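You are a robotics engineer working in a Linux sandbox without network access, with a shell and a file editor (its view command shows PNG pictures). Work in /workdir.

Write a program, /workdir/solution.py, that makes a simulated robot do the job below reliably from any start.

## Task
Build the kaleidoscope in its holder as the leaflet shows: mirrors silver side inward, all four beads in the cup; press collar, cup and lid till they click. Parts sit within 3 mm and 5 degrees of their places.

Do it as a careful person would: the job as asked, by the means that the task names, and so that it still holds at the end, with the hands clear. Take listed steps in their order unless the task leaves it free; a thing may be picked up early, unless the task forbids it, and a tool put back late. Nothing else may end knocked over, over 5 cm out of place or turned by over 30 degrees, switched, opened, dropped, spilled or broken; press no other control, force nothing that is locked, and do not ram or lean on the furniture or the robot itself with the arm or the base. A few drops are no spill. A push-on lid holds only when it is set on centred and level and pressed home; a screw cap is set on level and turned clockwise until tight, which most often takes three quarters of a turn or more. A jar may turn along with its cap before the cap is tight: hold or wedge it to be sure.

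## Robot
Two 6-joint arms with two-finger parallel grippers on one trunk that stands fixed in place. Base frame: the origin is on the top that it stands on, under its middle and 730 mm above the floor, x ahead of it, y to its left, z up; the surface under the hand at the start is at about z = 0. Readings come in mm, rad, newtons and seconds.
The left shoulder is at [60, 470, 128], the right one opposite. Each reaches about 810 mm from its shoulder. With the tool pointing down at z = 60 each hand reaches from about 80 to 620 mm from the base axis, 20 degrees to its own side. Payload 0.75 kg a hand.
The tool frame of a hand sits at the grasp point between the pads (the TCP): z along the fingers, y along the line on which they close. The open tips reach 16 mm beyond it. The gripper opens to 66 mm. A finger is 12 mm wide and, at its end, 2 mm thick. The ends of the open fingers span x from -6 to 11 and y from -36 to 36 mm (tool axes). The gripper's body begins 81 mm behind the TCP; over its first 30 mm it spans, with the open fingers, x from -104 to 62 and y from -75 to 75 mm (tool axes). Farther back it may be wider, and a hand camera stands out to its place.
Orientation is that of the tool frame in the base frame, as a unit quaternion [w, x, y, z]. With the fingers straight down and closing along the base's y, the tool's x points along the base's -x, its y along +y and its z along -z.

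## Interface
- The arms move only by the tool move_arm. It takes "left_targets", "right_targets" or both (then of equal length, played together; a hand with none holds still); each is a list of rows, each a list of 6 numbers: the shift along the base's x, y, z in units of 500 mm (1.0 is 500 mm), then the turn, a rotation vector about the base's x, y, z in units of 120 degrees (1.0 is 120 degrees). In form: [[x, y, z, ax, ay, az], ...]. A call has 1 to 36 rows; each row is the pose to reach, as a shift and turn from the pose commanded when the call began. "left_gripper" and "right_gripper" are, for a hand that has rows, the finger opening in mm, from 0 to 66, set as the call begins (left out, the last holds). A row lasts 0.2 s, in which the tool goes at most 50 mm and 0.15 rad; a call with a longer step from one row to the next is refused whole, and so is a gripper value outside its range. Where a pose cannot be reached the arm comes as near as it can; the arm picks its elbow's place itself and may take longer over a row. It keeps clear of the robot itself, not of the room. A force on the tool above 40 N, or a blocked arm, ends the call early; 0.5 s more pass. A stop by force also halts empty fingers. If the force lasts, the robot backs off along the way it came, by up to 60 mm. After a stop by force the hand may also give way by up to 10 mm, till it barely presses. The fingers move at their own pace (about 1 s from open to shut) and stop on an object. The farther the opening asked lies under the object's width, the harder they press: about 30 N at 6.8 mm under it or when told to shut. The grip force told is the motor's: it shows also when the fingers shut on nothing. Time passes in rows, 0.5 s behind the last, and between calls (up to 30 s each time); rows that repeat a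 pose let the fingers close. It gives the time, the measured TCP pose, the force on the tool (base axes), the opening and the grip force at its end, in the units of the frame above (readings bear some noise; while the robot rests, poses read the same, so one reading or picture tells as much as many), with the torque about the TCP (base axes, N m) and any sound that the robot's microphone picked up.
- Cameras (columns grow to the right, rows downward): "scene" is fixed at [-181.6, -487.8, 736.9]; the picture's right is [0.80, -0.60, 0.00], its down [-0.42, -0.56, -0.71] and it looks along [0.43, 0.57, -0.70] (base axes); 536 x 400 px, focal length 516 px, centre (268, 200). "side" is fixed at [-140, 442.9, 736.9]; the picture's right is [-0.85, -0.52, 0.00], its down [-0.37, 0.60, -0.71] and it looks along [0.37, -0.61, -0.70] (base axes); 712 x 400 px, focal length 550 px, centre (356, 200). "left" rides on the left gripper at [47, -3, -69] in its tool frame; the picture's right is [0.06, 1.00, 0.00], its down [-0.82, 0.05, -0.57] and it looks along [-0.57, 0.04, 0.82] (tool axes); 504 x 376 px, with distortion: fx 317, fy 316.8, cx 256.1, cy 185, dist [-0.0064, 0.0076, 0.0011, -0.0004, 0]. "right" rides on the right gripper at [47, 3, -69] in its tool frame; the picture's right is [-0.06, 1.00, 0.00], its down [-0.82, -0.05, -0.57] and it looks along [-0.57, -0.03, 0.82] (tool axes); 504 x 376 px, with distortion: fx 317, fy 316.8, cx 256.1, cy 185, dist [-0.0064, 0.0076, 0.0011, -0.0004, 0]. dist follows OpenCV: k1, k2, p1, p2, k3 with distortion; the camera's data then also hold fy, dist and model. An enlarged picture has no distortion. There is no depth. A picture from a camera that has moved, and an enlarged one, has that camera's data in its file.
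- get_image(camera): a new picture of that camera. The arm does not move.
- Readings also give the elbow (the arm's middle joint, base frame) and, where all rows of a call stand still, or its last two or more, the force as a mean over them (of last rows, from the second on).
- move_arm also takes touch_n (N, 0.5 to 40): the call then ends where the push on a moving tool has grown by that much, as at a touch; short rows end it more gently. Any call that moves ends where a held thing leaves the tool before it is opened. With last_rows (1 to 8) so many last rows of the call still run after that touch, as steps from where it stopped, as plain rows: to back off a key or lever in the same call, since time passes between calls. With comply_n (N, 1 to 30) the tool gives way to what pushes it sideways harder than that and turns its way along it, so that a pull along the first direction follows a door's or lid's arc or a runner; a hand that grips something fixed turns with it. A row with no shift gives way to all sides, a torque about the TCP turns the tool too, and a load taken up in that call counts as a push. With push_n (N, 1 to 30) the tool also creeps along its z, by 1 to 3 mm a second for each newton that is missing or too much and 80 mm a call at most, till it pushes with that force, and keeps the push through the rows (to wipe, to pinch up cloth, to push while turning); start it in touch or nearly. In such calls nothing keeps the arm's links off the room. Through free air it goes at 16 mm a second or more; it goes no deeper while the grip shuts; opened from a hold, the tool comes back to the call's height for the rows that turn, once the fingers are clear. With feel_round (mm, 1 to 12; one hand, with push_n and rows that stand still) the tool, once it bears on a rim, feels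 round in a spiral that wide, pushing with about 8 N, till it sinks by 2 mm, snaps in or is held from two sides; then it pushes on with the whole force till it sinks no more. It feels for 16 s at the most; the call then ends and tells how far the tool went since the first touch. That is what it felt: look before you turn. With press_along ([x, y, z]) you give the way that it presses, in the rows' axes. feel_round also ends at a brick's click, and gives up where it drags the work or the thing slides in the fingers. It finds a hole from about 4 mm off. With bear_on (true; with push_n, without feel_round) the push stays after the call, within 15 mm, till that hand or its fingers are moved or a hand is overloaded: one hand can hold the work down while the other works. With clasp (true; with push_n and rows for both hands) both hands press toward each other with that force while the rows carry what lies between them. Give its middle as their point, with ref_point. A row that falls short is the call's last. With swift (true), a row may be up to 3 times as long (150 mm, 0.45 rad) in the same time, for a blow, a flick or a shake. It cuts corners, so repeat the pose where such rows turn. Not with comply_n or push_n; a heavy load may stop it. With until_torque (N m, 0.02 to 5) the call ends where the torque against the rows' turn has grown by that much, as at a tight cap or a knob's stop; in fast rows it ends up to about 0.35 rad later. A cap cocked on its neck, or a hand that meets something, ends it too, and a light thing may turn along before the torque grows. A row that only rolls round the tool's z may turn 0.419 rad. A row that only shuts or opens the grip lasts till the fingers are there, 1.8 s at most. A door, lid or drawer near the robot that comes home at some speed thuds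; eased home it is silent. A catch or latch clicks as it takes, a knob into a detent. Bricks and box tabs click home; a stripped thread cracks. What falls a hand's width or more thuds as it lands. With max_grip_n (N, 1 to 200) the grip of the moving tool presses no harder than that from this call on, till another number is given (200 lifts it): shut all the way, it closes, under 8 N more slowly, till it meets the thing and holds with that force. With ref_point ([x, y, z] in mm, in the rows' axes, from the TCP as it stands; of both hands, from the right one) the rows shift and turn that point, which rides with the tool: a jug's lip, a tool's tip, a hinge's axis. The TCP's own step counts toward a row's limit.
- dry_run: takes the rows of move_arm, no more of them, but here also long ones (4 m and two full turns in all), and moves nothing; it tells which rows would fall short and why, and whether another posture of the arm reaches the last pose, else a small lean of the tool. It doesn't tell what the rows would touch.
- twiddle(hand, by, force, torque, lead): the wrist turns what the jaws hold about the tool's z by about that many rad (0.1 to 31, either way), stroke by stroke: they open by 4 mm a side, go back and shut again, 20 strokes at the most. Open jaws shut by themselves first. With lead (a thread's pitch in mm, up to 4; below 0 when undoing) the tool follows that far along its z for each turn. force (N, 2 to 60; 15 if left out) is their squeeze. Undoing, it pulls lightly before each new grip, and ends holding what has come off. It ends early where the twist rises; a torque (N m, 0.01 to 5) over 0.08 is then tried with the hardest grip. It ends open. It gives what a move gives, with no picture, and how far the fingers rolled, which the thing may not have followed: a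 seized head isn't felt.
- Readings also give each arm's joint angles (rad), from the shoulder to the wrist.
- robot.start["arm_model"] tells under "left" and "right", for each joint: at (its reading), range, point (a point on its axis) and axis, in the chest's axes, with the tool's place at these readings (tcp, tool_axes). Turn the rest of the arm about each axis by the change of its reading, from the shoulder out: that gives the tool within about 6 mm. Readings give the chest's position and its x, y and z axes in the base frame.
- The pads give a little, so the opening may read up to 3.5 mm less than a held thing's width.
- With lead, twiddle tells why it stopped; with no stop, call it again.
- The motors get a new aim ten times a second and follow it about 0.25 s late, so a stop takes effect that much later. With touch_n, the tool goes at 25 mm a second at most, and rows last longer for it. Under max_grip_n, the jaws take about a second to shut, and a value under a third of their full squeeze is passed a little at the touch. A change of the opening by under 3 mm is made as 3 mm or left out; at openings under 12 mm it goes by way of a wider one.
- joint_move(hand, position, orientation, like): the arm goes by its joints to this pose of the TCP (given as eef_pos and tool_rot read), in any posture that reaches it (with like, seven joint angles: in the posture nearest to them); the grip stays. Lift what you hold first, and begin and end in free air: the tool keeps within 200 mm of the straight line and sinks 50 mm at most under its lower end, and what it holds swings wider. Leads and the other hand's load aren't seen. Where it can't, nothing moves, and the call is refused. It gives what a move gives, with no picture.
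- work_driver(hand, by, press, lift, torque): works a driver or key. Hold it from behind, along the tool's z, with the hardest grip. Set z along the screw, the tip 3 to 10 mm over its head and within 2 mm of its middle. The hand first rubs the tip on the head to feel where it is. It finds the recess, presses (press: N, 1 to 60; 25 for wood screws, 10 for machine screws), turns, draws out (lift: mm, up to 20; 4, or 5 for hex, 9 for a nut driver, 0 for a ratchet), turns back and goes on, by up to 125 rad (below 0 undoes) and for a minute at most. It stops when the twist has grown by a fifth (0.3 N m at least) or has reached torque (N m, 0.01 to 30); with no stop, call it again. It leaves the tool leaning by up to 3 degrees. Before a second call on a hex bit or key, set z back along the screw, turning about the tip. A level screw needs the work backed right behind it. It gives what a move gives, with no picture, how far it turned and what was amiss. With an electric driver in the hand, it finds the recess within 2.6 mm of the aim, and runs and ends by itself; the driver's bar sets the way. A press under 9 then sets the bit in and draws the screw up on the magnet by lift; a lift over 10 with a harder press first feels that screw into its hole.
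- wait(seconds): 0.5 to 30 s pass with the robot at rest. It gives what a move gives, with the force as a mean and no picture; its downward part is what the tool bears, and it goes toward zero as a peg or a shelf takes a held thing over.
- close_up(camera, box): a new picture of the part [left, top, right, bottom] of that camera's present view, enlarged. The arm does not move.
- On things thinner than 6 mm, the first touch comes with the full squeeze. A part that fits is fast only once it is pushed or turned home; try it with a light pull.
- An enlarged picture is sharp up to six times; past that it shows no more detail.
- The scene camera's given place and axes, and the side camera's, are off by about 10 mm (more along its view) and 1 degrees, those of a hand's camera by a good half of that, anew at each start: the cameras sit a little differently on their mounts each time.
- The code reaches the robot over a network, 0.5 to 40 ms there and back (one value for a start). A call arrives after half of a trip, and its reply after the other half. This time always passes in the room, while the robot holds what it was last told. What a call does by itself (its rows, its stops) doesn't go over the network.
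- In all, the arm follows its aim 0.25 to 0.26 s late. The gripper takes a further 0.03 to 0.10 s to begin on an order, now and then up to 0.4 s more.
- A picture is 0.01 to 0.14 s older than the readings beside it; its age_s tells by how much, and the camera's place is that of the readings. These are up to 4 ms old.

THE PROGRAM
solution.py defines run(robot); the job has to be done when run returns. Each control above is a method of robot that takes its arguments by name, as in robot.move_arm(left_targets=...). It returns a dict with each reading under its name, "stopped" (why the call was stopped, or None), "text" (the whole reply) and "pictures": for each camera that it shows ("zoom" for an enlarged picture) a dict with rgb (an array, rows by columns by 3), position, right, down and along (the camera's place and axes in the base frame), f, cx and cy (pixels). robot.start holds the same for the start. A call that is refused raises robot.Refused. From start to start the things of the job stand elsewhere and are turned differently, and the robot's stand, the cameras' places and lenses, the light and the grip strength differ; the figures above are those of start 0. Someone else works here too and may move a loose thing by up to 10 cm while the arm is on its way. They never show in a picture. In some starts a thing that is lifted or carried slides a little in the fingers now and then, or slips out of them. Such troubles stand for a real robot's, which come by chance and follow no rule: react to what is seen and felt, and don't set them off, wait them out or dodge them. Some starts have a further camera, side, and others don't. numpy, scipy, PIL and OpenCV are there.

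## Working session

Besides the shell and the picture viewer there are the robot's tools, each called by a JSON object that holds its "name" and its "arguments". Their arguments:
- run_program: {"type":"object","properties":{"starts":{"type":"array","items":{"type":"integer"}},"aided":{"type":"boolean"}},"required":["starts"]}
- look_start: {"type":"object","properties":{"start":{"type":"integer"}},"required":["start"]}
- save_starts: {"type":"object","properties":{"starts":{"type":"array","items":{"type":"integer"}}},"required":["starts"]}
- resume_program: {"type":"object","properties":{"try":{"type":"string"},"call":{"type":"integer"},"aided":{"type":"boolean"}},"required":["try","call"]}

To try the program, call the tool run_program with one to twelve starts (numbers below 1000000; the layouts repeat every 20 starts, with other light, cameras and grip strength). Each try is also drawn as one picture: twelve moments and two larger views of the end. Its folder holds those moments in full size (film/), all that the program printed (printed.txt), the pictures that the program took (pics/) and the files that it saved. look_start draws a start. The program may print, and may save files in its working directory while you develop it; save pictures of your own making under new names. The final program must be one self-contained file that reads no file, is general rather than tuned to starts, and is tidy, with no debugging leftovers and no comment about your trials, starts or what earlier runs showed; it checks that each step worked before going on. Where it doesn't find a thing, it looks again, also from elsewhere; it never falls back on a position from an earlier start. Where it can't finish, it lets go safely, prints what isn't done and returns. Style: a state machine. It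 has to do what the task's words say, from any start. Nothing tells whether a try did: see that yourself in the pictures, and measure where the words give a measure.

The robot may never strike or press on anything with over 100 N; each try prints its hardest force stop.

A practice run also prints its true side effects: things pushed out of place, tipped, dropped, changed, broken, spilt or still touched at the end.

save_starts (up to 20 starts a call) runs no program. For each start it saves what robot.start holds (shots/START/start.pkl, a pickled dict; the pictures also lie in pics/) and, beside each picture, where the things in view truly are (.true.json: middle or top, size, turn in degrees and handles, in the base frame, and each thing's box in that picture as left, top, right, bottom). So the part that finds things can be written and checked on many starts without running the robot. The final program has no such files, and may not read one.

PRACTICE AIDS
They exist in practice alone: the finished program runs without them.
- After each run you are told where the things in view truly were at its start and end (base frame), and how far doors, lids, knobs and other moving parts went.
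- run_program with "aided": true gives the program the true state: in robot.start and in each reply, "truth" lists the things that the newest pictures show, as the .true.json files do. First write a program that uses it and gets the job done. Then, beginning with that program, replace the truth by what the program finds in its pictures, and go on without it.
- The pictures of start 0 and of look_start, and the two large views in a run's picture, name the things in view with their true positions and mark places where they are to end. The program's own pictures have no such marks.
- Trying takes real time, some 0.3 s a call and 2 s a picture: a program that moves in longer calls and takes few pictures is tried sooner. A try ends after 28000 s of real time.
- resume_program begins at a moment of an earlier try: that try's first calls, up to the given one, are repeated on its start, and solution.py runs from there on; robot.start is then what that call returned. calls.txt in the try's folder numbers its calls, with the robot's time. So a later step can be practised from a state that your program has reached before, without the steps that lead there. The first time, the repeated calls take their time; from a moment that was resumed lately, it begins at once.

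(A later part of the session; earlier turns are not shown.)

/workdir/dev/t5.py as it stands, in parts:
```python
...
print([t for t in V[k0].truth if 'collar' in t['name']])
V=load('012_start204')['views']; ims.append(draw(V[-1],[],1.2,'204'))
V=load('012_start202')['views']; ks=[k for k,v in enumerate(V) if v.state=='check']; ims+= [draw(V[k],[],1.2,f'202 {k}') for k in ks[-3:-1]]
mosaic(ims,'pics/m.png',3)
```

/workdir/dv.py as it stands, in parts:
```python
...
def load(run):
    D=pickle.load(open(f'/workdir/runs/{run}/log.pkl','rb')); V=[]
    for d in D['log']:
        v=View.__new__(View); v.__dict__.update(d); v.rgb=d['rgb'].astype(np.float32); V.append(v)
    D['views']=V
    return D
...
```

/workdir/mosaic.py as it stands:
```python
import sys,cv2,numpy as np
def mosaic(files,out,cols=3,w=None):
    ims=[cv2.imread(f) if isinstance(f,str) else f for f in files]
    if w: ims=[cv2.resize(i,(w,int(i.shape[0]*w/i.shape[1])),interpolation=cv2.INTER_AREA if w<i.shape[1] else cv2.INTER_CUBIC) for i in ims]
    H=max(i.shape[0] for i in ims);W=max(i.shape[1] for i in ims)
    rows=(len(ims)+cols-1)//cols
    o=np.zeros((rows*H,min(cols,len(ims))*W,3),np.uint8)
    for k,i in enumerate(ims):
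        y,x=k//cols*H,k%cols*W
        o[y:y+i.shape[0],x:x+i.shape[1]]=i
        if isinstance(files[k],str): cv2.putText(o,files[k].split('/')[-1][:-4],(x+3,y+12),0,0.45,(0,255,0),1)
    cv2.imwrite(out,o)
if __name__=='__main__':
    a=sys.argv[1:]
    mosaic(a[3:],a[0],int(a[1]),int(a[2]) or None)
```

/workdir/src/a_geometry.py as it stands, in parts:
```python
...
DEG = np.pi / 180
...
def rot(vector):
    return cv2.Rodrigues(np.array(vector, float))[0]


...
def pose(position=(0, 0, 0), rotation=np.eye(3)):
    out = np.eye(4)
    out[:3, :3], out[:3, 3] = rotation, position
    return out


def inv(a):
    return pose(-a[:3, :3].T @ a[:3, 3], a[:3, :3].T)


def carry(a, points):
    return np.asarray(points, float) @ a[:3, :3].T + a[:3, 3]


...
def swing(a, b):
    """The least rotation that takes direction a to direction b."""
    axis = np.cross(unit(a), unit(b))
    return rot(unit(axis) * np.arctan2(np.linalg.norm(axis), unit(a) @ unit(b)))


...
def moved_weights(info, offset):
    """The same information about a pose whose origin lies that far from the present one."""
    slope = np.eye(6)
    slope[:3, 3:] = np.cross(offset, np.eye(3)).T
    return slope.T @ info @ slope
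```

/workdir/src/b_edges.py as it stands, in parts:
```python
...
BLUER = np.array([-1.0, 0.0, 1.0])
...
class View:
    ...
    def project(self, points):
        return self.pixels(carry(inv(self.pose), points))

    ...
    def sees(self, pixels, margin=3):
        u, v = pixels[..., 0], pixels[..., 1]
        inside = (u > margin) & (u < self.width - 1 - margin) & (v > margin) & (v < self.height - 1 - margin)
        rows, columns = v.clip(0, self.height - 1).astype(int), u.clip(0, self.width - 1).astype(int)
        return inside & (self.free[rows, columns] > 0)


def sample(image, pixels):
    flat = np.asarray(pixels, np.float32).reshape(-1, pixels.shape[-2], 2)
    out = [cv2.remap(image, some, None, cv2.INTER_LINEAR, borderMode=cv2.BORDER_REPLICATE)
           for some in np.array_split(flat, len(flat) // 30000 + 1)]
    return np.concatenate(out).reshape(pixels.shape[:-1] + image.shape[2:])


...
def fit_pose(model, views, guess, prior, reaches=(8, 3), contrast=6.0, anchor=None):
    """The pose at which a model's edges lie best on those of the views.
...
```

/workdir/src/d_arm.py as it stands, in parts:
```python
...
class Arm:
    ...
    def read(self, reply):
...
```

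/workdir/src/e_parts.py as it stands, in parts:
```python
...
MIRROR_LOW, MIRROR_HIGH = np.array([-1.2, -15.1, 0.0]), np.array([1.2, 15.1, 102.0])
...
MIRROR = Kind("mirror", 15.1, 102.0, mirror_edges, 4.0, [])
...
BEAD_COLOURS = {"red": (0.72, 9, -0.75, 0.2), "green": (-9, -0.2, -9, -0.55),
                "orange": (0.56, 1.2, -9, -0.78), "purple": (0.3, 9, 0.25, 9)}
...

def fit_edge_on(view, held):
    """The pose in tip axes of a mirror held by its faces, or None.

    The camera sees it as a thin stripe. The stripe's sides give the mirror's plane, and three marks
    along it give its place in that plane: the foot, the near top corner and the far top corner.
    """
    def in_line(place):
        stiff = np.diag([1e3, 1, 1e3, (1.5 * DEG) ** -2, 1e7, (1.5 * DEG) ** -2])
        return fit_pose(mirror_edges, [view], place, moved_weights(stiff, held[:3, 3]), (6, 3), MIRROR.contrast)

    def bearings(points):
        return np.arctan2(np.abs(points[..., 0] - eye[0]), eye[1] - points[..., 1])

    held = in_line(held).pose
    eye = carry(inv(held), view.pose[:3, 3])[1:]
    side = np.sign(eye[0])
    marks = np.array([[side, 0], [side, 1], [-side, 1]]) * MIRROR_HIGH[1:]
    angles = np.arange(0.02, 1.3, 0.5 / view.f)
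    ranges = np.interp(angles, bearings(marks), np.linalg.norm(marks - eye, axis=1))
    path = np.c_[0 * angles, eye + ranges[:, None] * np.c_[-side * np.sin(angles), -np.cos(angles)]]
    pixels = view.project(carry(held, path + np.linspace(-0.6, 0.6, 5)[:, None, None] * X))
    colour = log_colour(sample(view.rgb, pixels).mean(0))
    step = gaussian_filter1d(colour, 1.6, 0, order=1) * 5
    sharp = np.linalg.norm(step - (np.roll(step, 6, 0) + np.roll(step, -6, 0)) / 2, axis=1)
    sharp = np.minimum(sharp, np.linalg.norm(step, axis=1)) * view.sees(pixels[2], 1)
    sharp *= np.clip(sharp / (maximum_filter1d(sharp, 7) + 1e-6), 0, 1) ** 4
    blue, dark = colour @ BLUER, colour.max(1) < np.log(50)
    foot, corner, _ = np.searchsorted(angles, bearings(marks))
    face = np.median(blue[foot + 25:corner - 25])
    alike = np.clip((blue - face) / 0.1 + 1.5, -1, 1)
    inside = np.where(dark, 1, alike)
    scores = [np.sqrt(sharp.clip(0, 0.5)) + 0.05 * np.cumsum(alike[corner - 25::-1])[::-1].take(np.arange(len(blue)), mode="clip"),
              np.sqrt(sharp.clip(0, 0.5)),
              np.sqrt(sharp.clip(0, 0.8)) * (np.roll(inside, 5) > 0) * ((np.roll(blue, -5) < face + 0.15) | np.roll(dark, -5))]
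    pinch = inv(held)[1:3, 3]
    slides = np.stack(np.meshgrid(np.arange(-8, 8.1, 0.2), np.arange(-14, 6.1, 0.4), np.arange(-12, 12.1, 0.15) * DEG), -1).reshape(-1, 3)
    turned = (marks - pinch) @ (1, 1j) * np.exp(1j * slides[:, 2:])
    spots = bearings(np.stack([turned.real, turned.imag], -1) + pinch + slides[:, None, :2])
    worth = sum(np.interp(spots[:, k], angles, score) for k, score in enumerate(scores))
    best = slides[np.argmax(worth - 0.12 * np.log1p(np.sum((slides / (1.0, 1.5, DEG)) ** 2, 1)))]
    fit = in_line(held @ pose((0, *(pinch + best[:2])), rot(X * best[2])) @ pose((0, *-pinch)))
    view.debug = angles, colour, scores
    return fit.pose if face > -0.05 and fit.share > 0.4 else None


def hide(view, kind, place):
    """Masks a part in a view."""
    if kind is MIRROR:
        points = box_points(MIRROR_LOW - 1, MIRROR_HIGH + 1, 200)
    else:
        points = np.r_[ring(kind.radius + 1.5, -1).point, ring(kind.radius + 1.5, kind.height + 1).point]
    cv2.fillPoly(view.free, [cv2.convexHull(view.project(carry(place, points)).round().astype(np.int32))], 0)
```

View /workdir/pics/m.png

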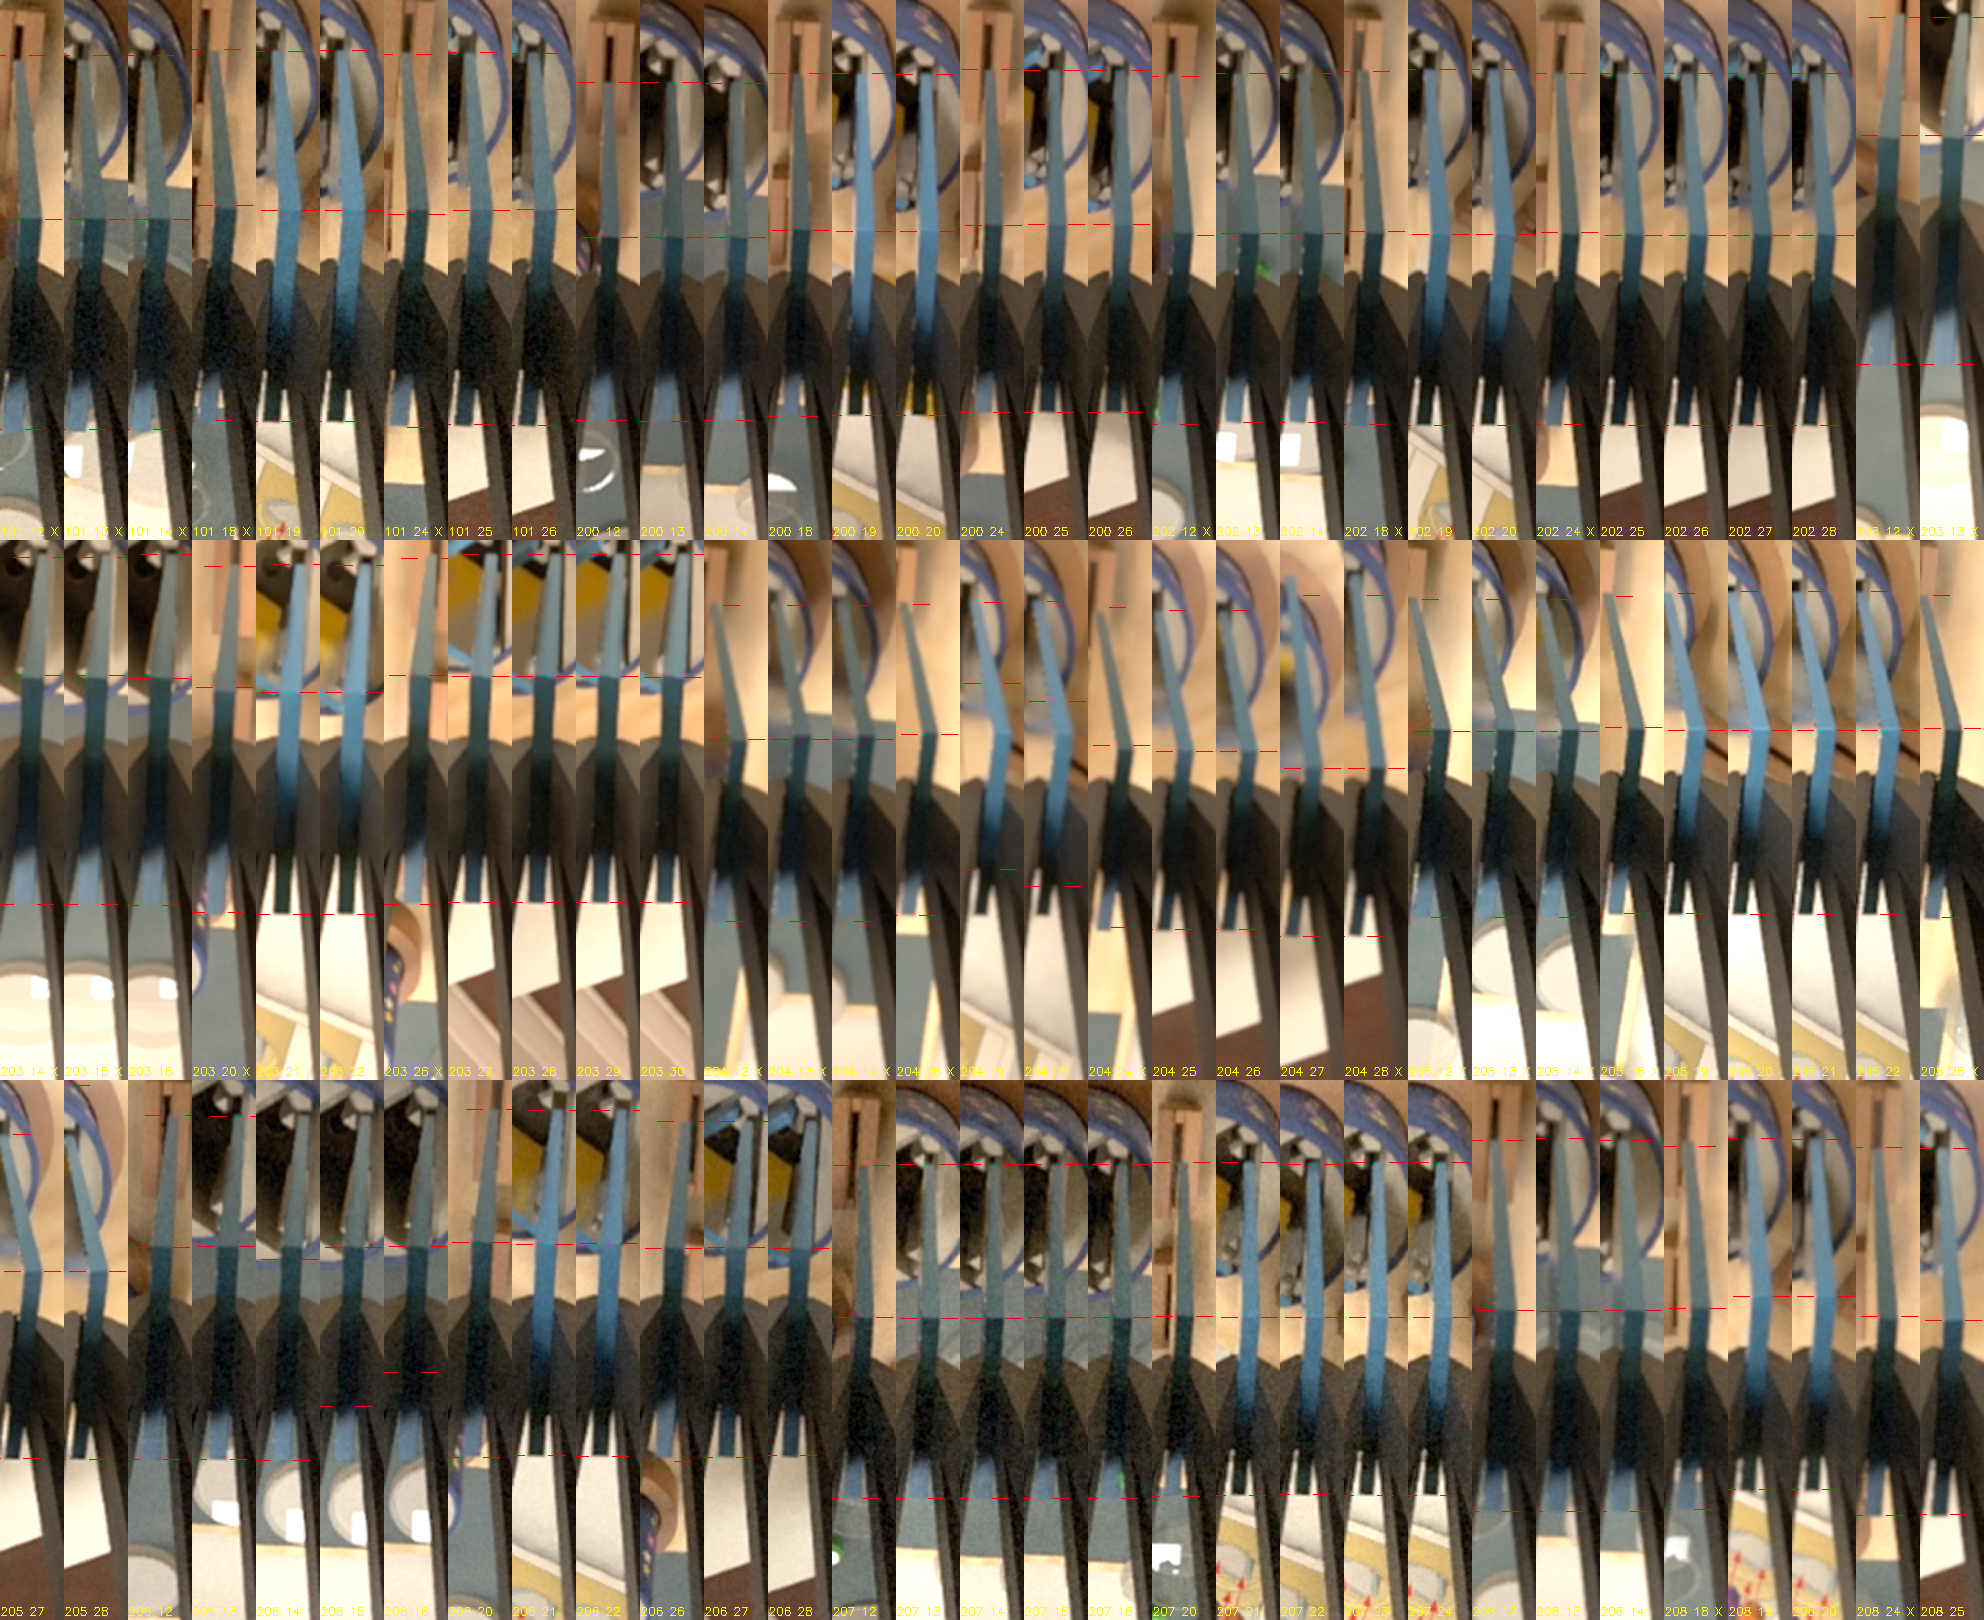

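```bash
cd /workdir; python3 - <<'E'
import pickle,glob,numpy as np
np.set_printoptions(precision=2,suppress=True,linewidth=200)
for f in sorted(glob.glob('shots/*/start.pkl'),key=lambda s:int(s.split('/')[1])):
    S=pickle.load(open(f,'rb')); p=S['pictures']
    print(f.split('/')[1],list(p),np.array(p['scene']['position']).round(),p['scene']['f'],p['scene']['rgb'].shape, np.array(p['side']['position']).round() if 'side' in p else '')
E
ls runs/012_start208 runs/012_start208/film
```

```text
0 ['scene', 'right', 'left', 'side'] [-182. -488.  737.] 516.3 (400, 536, 3) [-140.  443.  737.]
1 ['scene', 'right', 'left', 'side'] [-199.  447.  802.] 529.7 (400, 536, 3) [-148. -385.  803.]
2 ['scene', 'right', 'left', 'side'] [-126.  506.  823.] 549.5 (400, 536, 3) [-338. -618.  692.]
3 ['scene', 'right', 'left', 'side'] [-228.  471.  792.] 417.2 (400, 536, 3) [-192. -575.  862.]
4 ['scene', 'right', 'left', 'side'] [ -844. -1122.  1000.] 549.5 (400, 536, 3) [-397. -636.  645.]
5 ['scene', 'right', 'left', 'side'] [-203. -352.  814.] 527.8 (400, 536, 3) [-173.  516.  814.]
6 ['scene', 'right', 'left', 'side'] [-267.  532.  710.] 545.1 (400, 536, 3) [-377. -982.  469.]
7 ['scene', 'right', 'left', 'side'] [-190.  330.  805.] 549.5 (400, 536, 3) [ 411. -536.  672.]
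8 ['scene', 'right', 'left', 'side'] [-271.  511.  763.] 530.8 (400, 536, 3) [-212. -454.  764.]
9 ['scene', 'right', 'left', 'side'] [-402. -623.  620.] 549.5 (400, 536, 3) [-371.  428.  675.]
10 ['scene', 'right', 'left', 'side'] [-252. -485.  612.] 519.1 (400, 536, 3) [ 463. -562.  611.]
11 ['scene', 'right', 'left', 'side'] [-286. -415.  663.] 505.2 (400, 536, 3) [ 92. 226. 961.]
12 ['scene', 'right', 'left', 'side'] [-440.  474.  622.] 519.5 (400, 536, 3) [-102. -677.  595.]
13 ['scene', 'right', 'left', 'side'] [-216. -401.  795.] 483.1 (400, 536, 3) [-153.  498.  823.]
14 ['scene', 'right', 'left', 'side'] [-323. -371.  718.] 549.5 (400, 536, 3) [-107.  275.  940.]
15 ['scene', 'right', 'left', 'side'] [-272.  464.  763.] 470.0 (400, 536, 3) [-343. -393.  672.]
16 ['scene', 'right', 'left', 'side'] [-194. -334.  846.] 487.4 (400, 536, 3) [-73. 485. 846.]
17 ['scene', 'right', 'left', 'side'] [-189.  455.  825.] 511.7 (400, 536, 3) [-168. -406.  825.]
18 ['scene', 'right', 'left', 'side'] [-236.  538.  801.] 473.7 (400, 536, 3) [-313. -628.  802.]
19 ['scene', 'right', 'left', 'side'] [-55. 491. 891.] 549.5 (400, 536, 3) [-175. -572.  893.]
runs/012_start208:
calls.txt
film
film.png
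log.pkl
log.txt
pics
printed.txt
solution.py

runs/012_start208/film:
00_0s.png
01_28s.png
02_58s.png
03_92s.png
04_118s.png
05_147s.png
06_186s.png
07_235s.png
08_294s.png
09_404s.png
10_500s.png
11_620s.png
```

```bash
cd /workdir; python3 - <<'E'
s=open('src/e_parts.py').read()
a=s.index('def fit_edge_on'); b=s.index('def hide(')
new='''def fit_edge_on(view, held):
    """The pose in tip axes of a mirror held by its faces, or None.

    The camera sees it as a thin stripe. The stripe's sides give the mirror's plane, and three marks
    along it give its place in that plane: the foot, the near top corner and the far top corner.
    """
    def in_line(place):
        stiff = np.diag([1e3, 60, 1e3, (0.4 * DEG) ** -2, 1e7, (0.3 * DEG) ** -2])
        level = pose(place[:3, 3] * (1, 0, 1), swing(place[:3, 0], np.sign(place[1, 0]) * Y) @ place[:3, :3])
        return fit_pose(mirror_edges, [view], level, moved_weights(stiff, level[:3, 3]), (4, 2), MIRROR.contrast)

    def bearings(points):
        return np.arctan2(np.abs(points[..., 0] - eye[0]), eye[1] - points[..., 1])

    held = in_line(held).pose
    eye = carry(inv(held), view.pose[:3, 3])[1:]
    side = np.sign(eye[0])
    marks = np.array([[side, 0], [side, 1], [-side, 1]]) * MIRROR_HIGH[1:]
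    angles = np.arange(0.02, 1.3, 0.5 / view.f)
    ranges = np.interp(angles, bearings(marks), np.linalg.norm(marks - eye, axis=1))
    path = np.c_[0 * angles, eye + ranges[:, None] * np.c_[-side * np.sin(angles), -np.cos(angles)]]
    pixels = view.project(carry(held, path + np.linspace(-0.6, 0.6, 5)[:, None, None] * X))
    colour = np.log(sample(view.rgb, pixels).mean(0) + 30)
    step = gaussian_filter1d(colour, 1.6, 0, order=1) * 5
    sharp = np.linalg.norm(step - (np.roll(step, 6, 0) + np.roll(step, -6, 0)) / 2, axis=1)
    sharp = np.minimum(sharp, np.linalg.norm(step, axis=1)) * view.sees(pixels[2], 1)
    peaks = np.log1p((sharp / 0.04) ** 2) * (sharp / (maximum_filter1d(sharp, 7) + 1e-6)) ** 4
    smooth = np.r_[0, np.cumsum((sharp - 0.07).clip(0, 0.2))] * 3
    pinch = inv(held)[1:3, 3]
    slides = np.stack(np.meshgrid(np.arange(-6, 6.1, 0.2), np.arange(-14, 5.1, 0.4), np.arange(-8, 8.1, 0.1) * DEG), -1).reshape(-1, 3)
    turned = (marks - pinch) @ (1, 1j) * np.exp(1j * slides[:, 2:])
    spots = bearings(np.stack([turned.real, turned.imag], -1) + pinch + slides[:, None, :2])
    foot, corner, far = np.searchsorted(angles, spots).clip(8, len(angles) - 9).T
    bluish = np.roll(gaussian_filter1d(colour @ BLUER, 2), 6) > -0.1
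    worth = peaks[foot] + peaks[corner] + (peaks * bluish)[far] - (smooth[corner - 6] - smooth[foot + 6])
    best = slides[np.argmax(worth - 1.0 * np.log1p(np.sum((slides / (0.7, 1.5, DEG)) ** 2, 1)))]
    fit = in_line(held @ pose((0, *(pinch + best[:2])), rot(X * best[2])) @ pose((0, *-pinch)))
    view.debug = angles, colour, sharp, peaks, fit
    return fit.pose if fit.share > 0.3 else None


'''
open('src/e_parts.py','w').write(s[:a]+new+s[b:])
E
python3 - < dev/t_edge.py
```

```text
101 1 -0.3,91.9 -> -1.0,0.2,91.9,0.4 -1.2,-0.0,91.9,0.5 -1.1,0.0,90.3,0.8
101 2 1.0,92.4 -> 0.7,0.1,92.4,-0.0* 0.6,0.1,92.8,-0.1 1.1,0.0,92.7,-0.4
101 3 0.0,91.6 -> 0.6,0.2,92.0,-0.1 0.8,0.0,91.6,0.1 0.7,-0.0,91.6,0.1
200 1 -0.5,92.5 -> -0.2,0.2,91.7,0.1 -0.2,0.0,91.7,0.1 1.1,-0.0,91.6,-0.6
200 2 0.2,92.4 -> 1.8,0.1,91.2,-0.3 1.8,0.1,92.0,-0.6 1.8,0.2,92.0,-0.6*
200 3 1.4,92.0 -> 2.5,0.1,91.6,-0.5 2.7,0.1,91.5,-0.5 2.6,0.3,91.5,-0.5
202 1 -0.9,92.8 -> -0.0,0.4,93.2,-0.2 0.1,-0.0,92.8,-0.2 -0.1,0.3,92.8,-0.1*
202 2 0.6,91.5 -> 1.2,0.2,91.1,-0.4 1.1,-0.1,91.9,-0.6 1.2,0.0,91.9,-0.7
202 3 0.0,91.7 -> 0.5,0.3,91.6,-0.2 0.2,0.0,92.0,-0.2 0.7,-0.0,92.0,-0.5 0.3,-0.0,92.0,-0.2 0.4,0.1,92.0,-0.2
203 1 0.4,92.5 -> 1.2,0.7,92.4,-0.5 1.3,-0.2,92.4,-0.6 1.1,0.0,92.4,-0.5 2.1,0.0,92.0,-1.0 1.2,0.1,92.4,-0.6
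203 2 -1.6,92.4 -> -1.0,0.4,92.4,-0.2 -0.8,0.5,92.8,-0.5 -1.0,0.1,93.2,-0.4
203 3 0.1,92.6 -> 1.1,0.2,93.0,-0.5 1.4,0.3,92.9,-0.7 1.0,0.1,92.9,-0.5* 1.3,0.2,93.3,-0.7 1.2,0.1,93.3,-0.7
204 1 0.1,91.2 -> 0.6,0.2,91.2,-0.3* 0.5,-0.1,92.8,-0.2* 0.5,0.2,92.8,-0.2
204 2 0.1,92.4 -> 0.8,0.1,92.0,0.0 1.1,-0.2,92.0,-0.2* 1.1,-0.0,91.9,-0.2*
204 3 -0.4,90.2 -> -1.2,0.1,90.5,0.1* -0.9,-0.1,90.1,0.0* -1.3,0.1,90.5,0.1* 3.0,1.2,90.8,-3.5 7.9,0.0,88.5,-5.7*
205 1 -0.5,91.9 -> -0.1,0.1,92.0,0.1 4.3,-1.3,90.7,-2.0* 1.5,-0.3,91.2,-0.5
205 2 -0.0,92.7 -> 1.1,0.0,92.3,-0.5 0.8,0.2,93.0,-0.6* 1.3,0.0,92.6,-0.8 1.3,0.2,92.6,-0.8* 1.2,0.1,93.0,-0.9*
205 3 0.5,91.0 -> 0.4,0.2,91.0,-0.1 0.9,0.1,90.9,-0.4 0.6,0.1,91.3,-0.3*
206 1 -0.1,91.5 -> 0.6,0.4,91.1,-0.2 0.4,0.3,91.0,-0.1 0.2,0.2,91.0,0.0* 0.1,0.3,91.0,0.0 0.4,0.1,91.4,-0.2
206 2 -0.1,90.9 -> 2.0,0.7,90.1,-0.5 1.8,0.1,91.7,-0.8 1.8,0.0,91.6,-0.8
206 3 -1.0,91.9 -> -0.9,0.4,90.7,0.6 0.3,0.3,92.3,-0.3* -1.1,0.2,92.7,0.4
207 1 0.4,92.2 -> 0.1,0.1,91.7,0.3* 0.6,0.2,91.3,0.1 0.6,0.4,91.3,0.1 0.6,0.2,90.9,0.2 0.3,0.3,91.3,0.2
207 2 0.1,92.1 -> 0.6,0.2,92.1,0.0 0.7,0.4,92.4,-0.2 0.1,0.3,93.2,-0.0 0.6,0.5,93.2,-0.3 0.8,0.3,92.8,-0.2
208 1 0.2,90.5 -> 0.9,0.2,90.5,-0.2 1.4,-0.0,90.5,-0.5* 1.3,0.2,90.5,-0.5
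208 2 -0.7,91.4 -> 0.6,-0.1,91.0,-0.1 0.4,0.1,95.4,-0.2 0.5,-0.0,95.8,-0.3
208 3 -0.7,90.9 -> -0.7,0.2,91.2,-0.1 -1.0,0.1,91.6,-0.1 -0.9,-0.0,91.6,-0.2
0.13416695594787598 94
```

```bash
cd /workdir; cat > dev/t_edge2.py <<'E'
from dv import *
runs=globals().get('RUNSEL') or ['011_start101']+sorted(os.path.basename(r) for r in glob.glob('runs/012_*'))
rng=np.random.default_rng(0); E=[]
for run in runs:
    V=load(run)['views']; first={}; cnt={}
    for k,v in enumerate(V):
        if v.part and v.part.startswith('mirror') and v.state in('carry_over','aim') and v.held is not None:
            cnt[v.part]=cnt.get(v.part,0)+1
            if cnt[v.part]>3: continue
            h=first.setdefault(v.part,v.held)
            w=copy.copy(v); w.pose=v.mount; w.free=np.ones_like(v.free)
            r=fit_edge_on(w,h)
            if r is None: print(run,k,'None'); continue
            first[v.part]=r
            for _ in range(3):
                sl=pose(rng.uniform(-1,1,3)*[1.5,0,4]-[0,0,4],rot(Y*rng.uniform(-4,4)*DEG)); r2=fit_edge_on(w,sl@r)
                d=[9,9,9] if r2 is None else r2[:3,3]-r[:3,3]; E.append(d)
                if abs(d[0])>.8 or abs(d[1])>.6 or abs(d[2])>2.5: print(run[-3:],k,np.round(d,1),end=' | ')
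print(); print(len(E),np.percentile(np.abs(E),[50,75,90,95],axis=0))
E
python3 - < dev/t_edge2.py
```

```text
101 12 [-4.7  0.9  0.9] | 200 14 [-1.6  0.  -0. ] | 200 20 [ 0.9 -0.  -4.3] | 202 14 [ 2.8 -0.4 -0.8] | 202 14 [ 2.5 -0.3 -1.1] | 202 14 [ 5.  -0.6 -1.7] | 203 13 [  1.    0.1 -10.5] | 204 13 [ 3.4 -1.  -1. ] | 204 14 [ 1.8 -0.4 -0.2] | 204 14 [ 2.7 -0.6 -5.2] | 204 18 [-2.6  0.9  1.3] | 204 19 [-0.2  0.1 -2.5] | 204 19 [-0.2  0.1 -2.7] | 204 19 [-0.2  0.1 -4.1] | 204 20 [ 0.5 -0.1 -3.4] | 204 24 [-0.5  0.2  2.7] | 204 25 [-2.1  0.6  0.8] | 204 25 [ 5.  -1.4 -1. ] | 205 13 [ 0.5 -0.1 -3.4] | 205 13 [ 0.5 -0.1 -2.6] | 205 14 [-2.7  0.8  1.5] | 205 14 [-2.4  0.7  1.4] | 205 18 [-2.3  0.8  1. ] | 205 20 [ 1.6 -0.5 -0.3] | 205 28 [ 0.6 -0.3 -3.9] | 206 12 [ 6.8  0.5 -2.2] | 206 27 [-1.4  0.   0.6] | 206 27 [-1.4  0.   0.4] | 206 27 [-1.6 -0.   0.8] | 207 13 [ 0.6 -0.1 -4.2] | 207 22 [ 1.6 -0.1 -0.9] | 207 22 [ 1.6 -0.1 -1.2] | 207 22 [ 1.7 -0.1 -0.9] | 208 13 [ 1.2 -0.1 -8.5] | 208 13 [ 4.1 -0.4 -1.8] | 208 13 [  5.4  -0.5 -10.1] | 
234 [[0.16 0.02 0.24]
 [0.29 0.05 0.47]
 [1.32 0.14 1.16]
 [2.45 0.51 2.65]]
```

```bash
cd /workdir; grep -n "^carry_over\|^recover\|^take\|^choose" runs/012_start206/log.txt | sed -n 1,40p | cut -c1-80; grep -n -A14 "^press" runs/012_start208/log.txt | cut -c1-170 | head -70
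```

```text
23:choose left t=48 n=17
31:take mirror 1 left t=65 n=21
38:carry_over mirror 1 left t=73 n=27
79:choose mirror 1 left t=114 n=61
88:take mirror 2 left t=121 n=65
96:carry_over mirror 2 left t=130 n=72
124:choose mirror 2 left t=162 n=95
132:take mirror 3 left t=172 n=99
138:carry_over mirror 3 left t=179 n=105
167:choose mirror 3 left t=212 n=126
176:take collar left t=225 n=131
182:carry_over collar left t=235 n=139
214:choose collar left t=286 n=179
224:take cup left t=299 n=185
232:carry_over cup left t=316 n=201
263:choose cup left t=354 n=227
272:take red left t=370 n=232
281:carry_over red left t=386 n=246
305:choose red left t=418 n=265
314:take green right t=432 n=270
321:carry_over green right t=447 n=285
325:recover green right t=450 n=286
327:carry_over green right t=452 n=288
330:recover green right t=452 n=288
332:carry_over green right t=453 n=290
335:recover green right t=453 n=290
337:carry_over green right t=455 n=292
340:recover green right t=455 n=292
342:carry_over green right t=457 n=294
345:recover green right t=457 n=294
347:carry_over green right t=459 n=296
350:recover green right t=459 n=296
352:carry_over green right t=461 n=298
355:recover green right t=461 n=298
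357:carry_over green right t=463 n=300
360:recover green right t=463 n=300
185:press collar left t=252 n=150
186-. push 9 F [ 1. -1. 11.] tip [ -0.13 -0.54 111.45] z[ 0.65 -1.21] yaw 120.2 w 54.0
187-. push 14 F [ 1. -1. 16.] tip [ -0.05 -0.63 111.17] z[ 0.73 -1.47] yaw 120.2 w 54.0
188-. push 18 F [ 0. -0. 20.] tip [ 0.24 -1.24 111.14] z[ 0.82 -1.79] yaw 120.2 w 54.0
189-. ! snap None F [-0. 0. 24.] w 54.0
190-. push 22 F [-0. 0. 24.] tip [ 0.87 -2.31 110.26] z[ 0.96 -2.24] yaw 120.3 w 54.0
191-. push 1 F [-2. 5. 5.] tip [ 0.01 -0.03 110.31] z[ 0.65 -1.13] yaw 120.2 w 54.0
192-release collar left t=263 n=155
193-. grip 66 -> 65.9 0.1
194-. line [ -0.1 -0.4 142. ] err [-0.2 0. -3.6] [0.3 0.1 0. ] F [-0. -2. -5.]
195-check collar left t=267 n=158
196-. line [ -6.4 11.1 167.8] err [ 0.6 0. -0.9] [ 0. 0. -0.1] F [ 0. -2. -4.]
197-. grip 66 -> 65.9 0.0
198-. learn v33 None [0. 0. 0.] [0. 0. 0.]
199-. seated collar [ 0.11 0.79 94.74] z[ 0.03 -0.15] yaw 0.0 | true [ 0. 0. 112.] yaw -105.0 tilt 0 est-true [0.1 0.7 0.7] tube [ 0. 0. 58.] -90.0 0
--
233:press cup right t=314 n=188
234-. push 9 F [ 2. 10. 9.] tip [ -0.23 2.5 138.19] z[-0.1 7.66] yaw -90.0 w 48.8
235-. push 14 F [ 1. 6. 15.] tip [ -0.13 4.65 137.98] z[0.09 8.91] yaw -90.1 w 48.8
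236-. ! snap None F [ 1. 4. 20.] w 48.8
237-. push 18 F [ 1. 4. 20.] tip [ -0.32 6.18 137.23] z[0.2 9.84] yaw -90.0 w 48.8
238-. push 1 F [-2. -8. 7.] tip [ -0.08 2.85 136.28] z[-0.12 8.42] yaw -90.1 w 48.8
239-release cup right t=323 n=192
240-. grip 66 -> 65.7 0.1
241-. line [ 0.6 2.8 162. ] err [ 0.4 0.4 -22.3] [-0.1 0. 0. ] F [-2. -9. -3.]
242-check cup right t=328 n=195
243-. line [ 0. -17.2 185.9] err [-0.3 0.7 1.5] [ 0.4 -0. -0. ] F [ 3. 16. 2.]
244-. grip 66 -> 65.7 0.2
245-. learn v39 (168, 0.95) [0.1 0.1 0.1] [-0.1 0. 0. ]
246-. seated cup [ 0.09 1.35 120.35] z[ 0.1 -0.89] yaw -0.0 | true [ 0. 1. 135.] yaw 30.0 tilt 0 est-true [0.1 0.1 0.3] tube [ 0. 1. 58.] -90.0 0
247-choose cup right t=331 n=197
--
445:press lid right t=602 n=376
446-. push 9 F [ 3. 14. 9.] tip [ 0.66 -0.08 145. ] z[0.49 1.59] yaw -89.7 w 55.3
447-. ! snap None F [ 1. 10. 15.] w 55.3
448-. push 14 F [ 1. 10. 15.] tip [ -0.63 0.93 144.12] z[0.62 2.72] yaw -89.5 w 55.3
449-. push 1 F [-1. -5. 5.] tip [ -0.73 -0.39 144.11] z[0.5 2.13] yaw -89.5 w 55.5
450-release lid right t=609 n=379
451-. grip 66 -> 65.9 0.1
452-. line [ -0.5 -0.4 166. ] err [ 0.7 -1.4 -20.8] [-0.2 -0.1 0. ] F [-2. -9. -5.]
453-check lid right t=613 n=382
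454-. line [ -0.3 -13.3 191.5] err [ 0.5 -0.4 -0. ] [-0.4 0.1 0. ] F [ 3. 19. 4.]
455-. grip 66 -> 65.9 0.0
456-. learn v69 (202, 0.95) [-0.1 0. -0. ] [0. 0. 0.]
457-. seated lid [ 0.23 0.81 141.03] z[ 0.11 -0.89] yaw -0.0 | true [ 0. 0. 147.] yaw -76.0 tilt 0 est-true [0.2 0.7 0. ] tube [ 0. 0. 58.] -90.0 0
458-choose lid right t=616 n=384
459-finish right t=616 n=384
```

```bash
cd /workdir; python3 - <<'E'
from dv import *
ims=[]
for run in ['011_start101','012_start202','012_start204','012_start205','012_start208']:
    V=load(run)['views']
    for k,v in enumerate(V):
        if v.state=='check' and v.part in BEAD_COLOURS:
            c=v.project(Z*135).round().astype(int); x0,y0=max(0,c[0]-100),max(0,c[1]-100)
            im=np.zeros((200,200,3),np.uint8); cr=v.rgb[y0:y0+200,x0:x0+200].astype(np.uint8)[:,:,::-1]; im[:cr.shape[0],:cr.shape[1]]=cr
            im=cv2.resize(im,None,fx=1.5,fy=1.5); cv2.putText(im,f'{run[-3:]} {k} {v.part} {v.place is not None}',(3,14),0,.45,(0,255,255)); ims.append(im)
mosaic(ims,'pics/m.png',5)
E
```

```text
Traceback (most recent call last):
  File "<stdin>", line 9, in <module>
AttributeError: 'View' object has no attribute 'place'
```

View /workdir/pics/m.png

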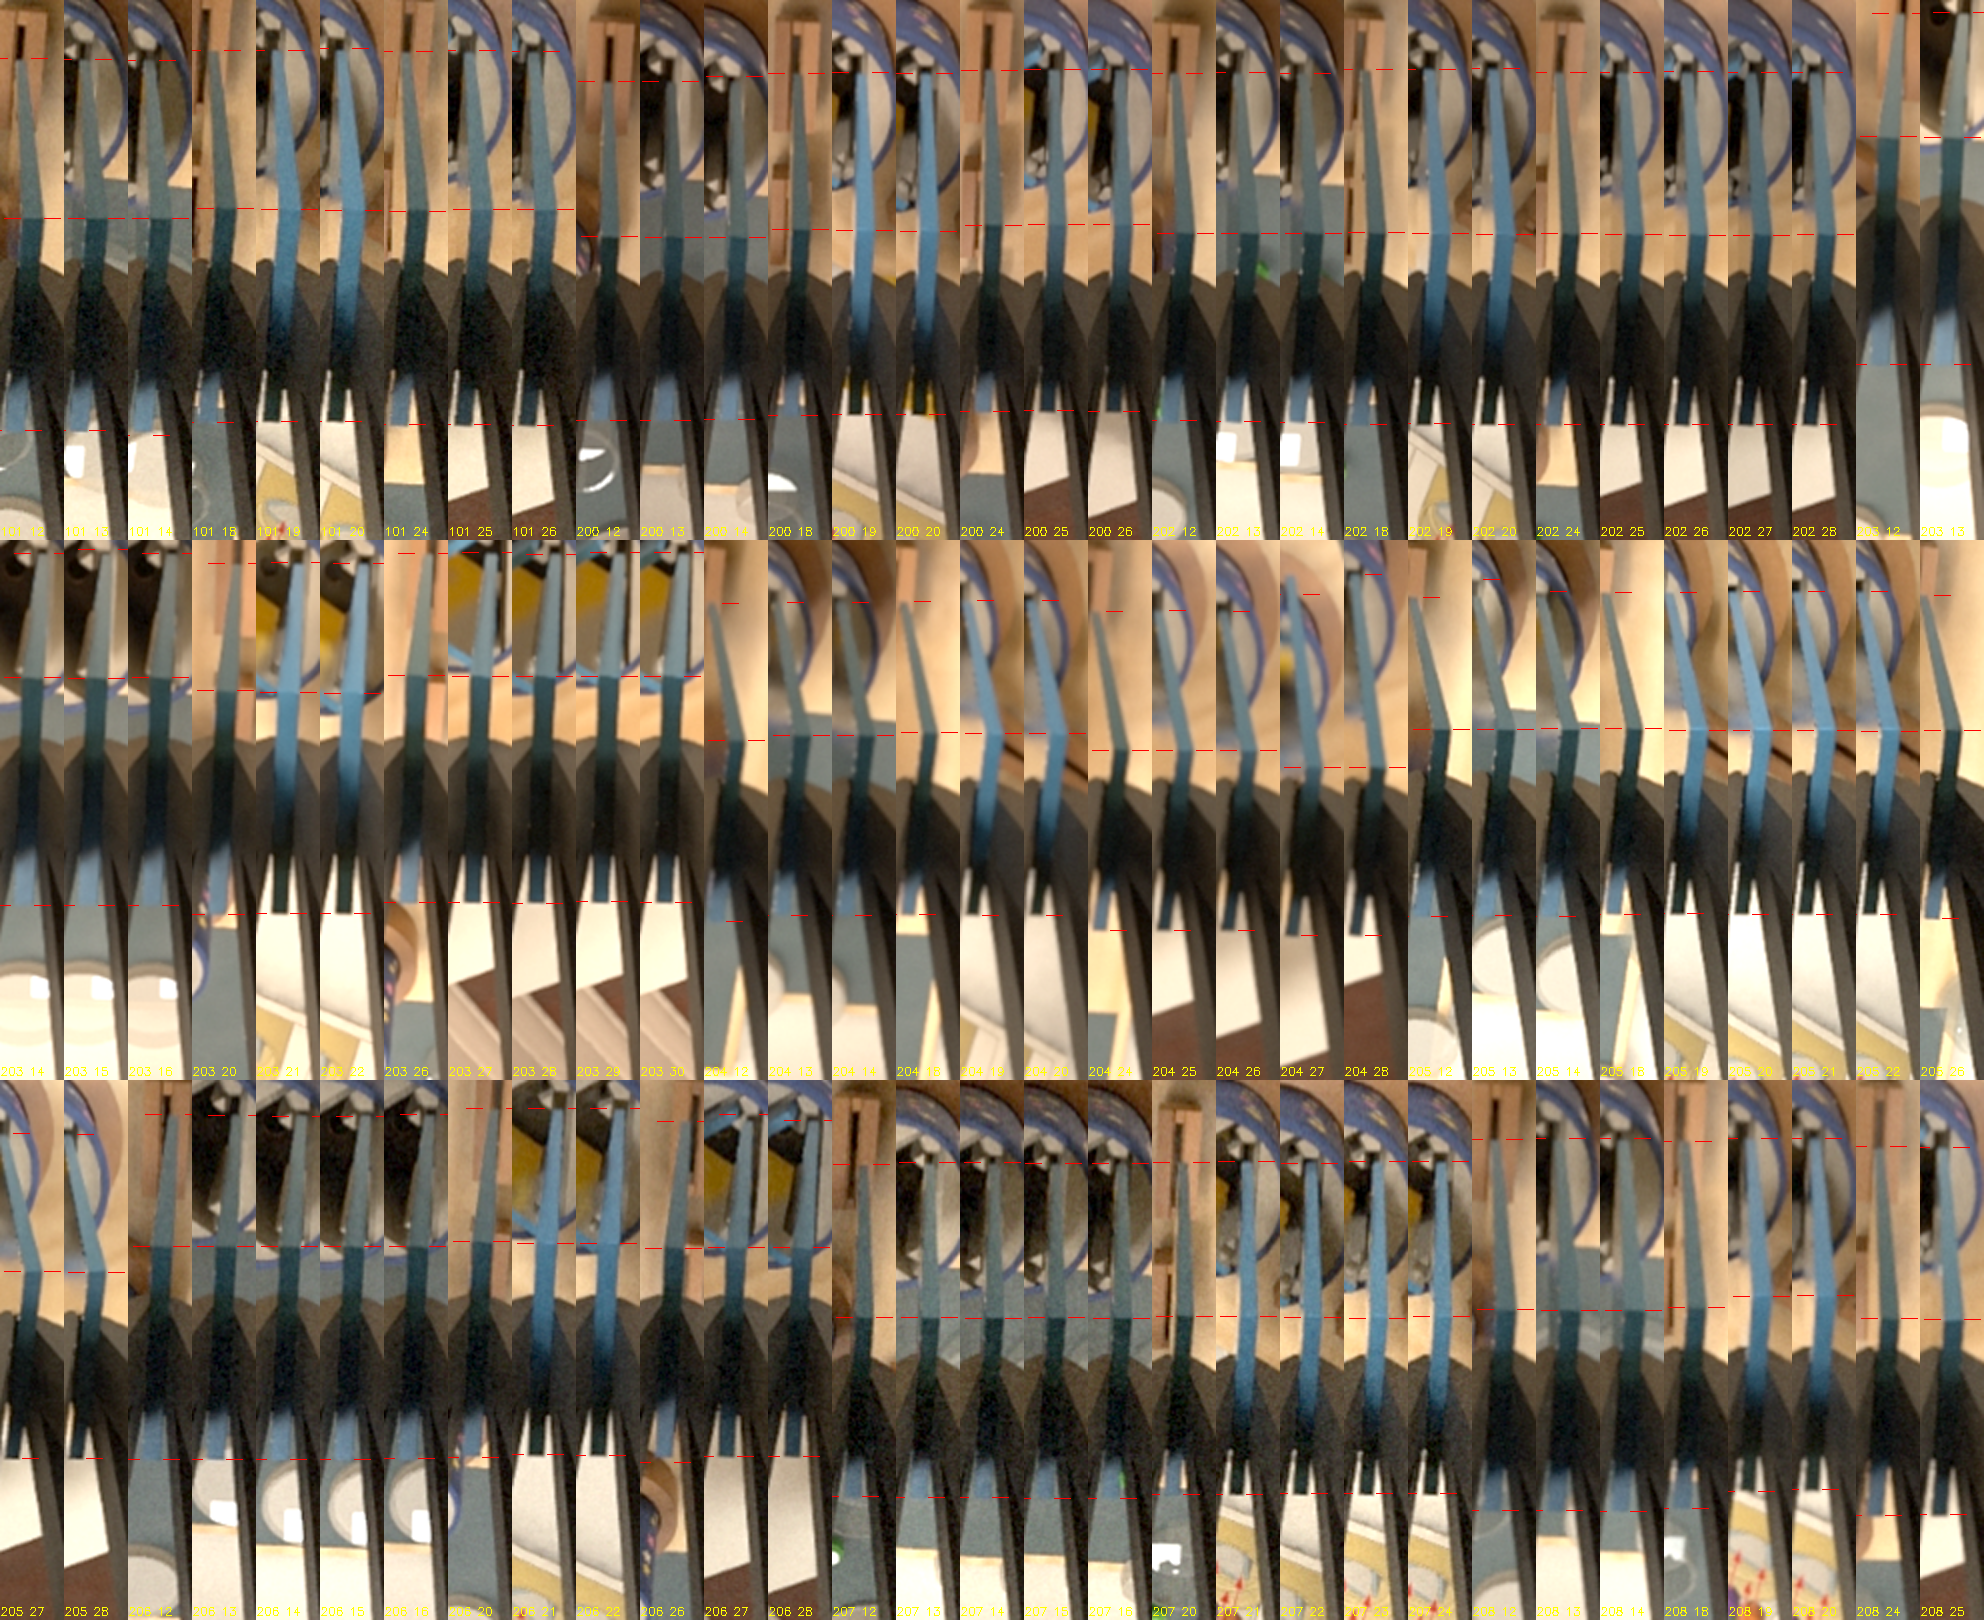

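```bash
cd /workdir; python3 - <<'E'
from dv import *
ims=[]
for run in ['011_start101','012_start202','012_start204','012_start205','012_start208']:
    V=load(run)['views']
    for k,v in enumerate(V):
        if v.state=='check' and v.part in BEAD_COLOURS:
            c=v.project(Z*135).round().astype(int); x0,y0=max(0,c[0]-100),max(0,c[1]-100)
            im=np.zeros((200,200,3),np.uint8); cr=v.rgb[y0:y0+200,x0:x0+200].astype(np.uint8)[:,:,::-1]; im[:cr.shape[0],:cr.shape[1]]=cr
            im=cv2.resize(im,None,fx=1.2,fy=1.2); cv2.putText(im,f'{run[-3:]} {k} {v.part} {getattr(v,"place",0) is not None}',(3,14),0,.45,(0,255,255)); ims.append(im)
mosaic(ims,'pics/m.png',6)
E
```

```text
(no output)
```

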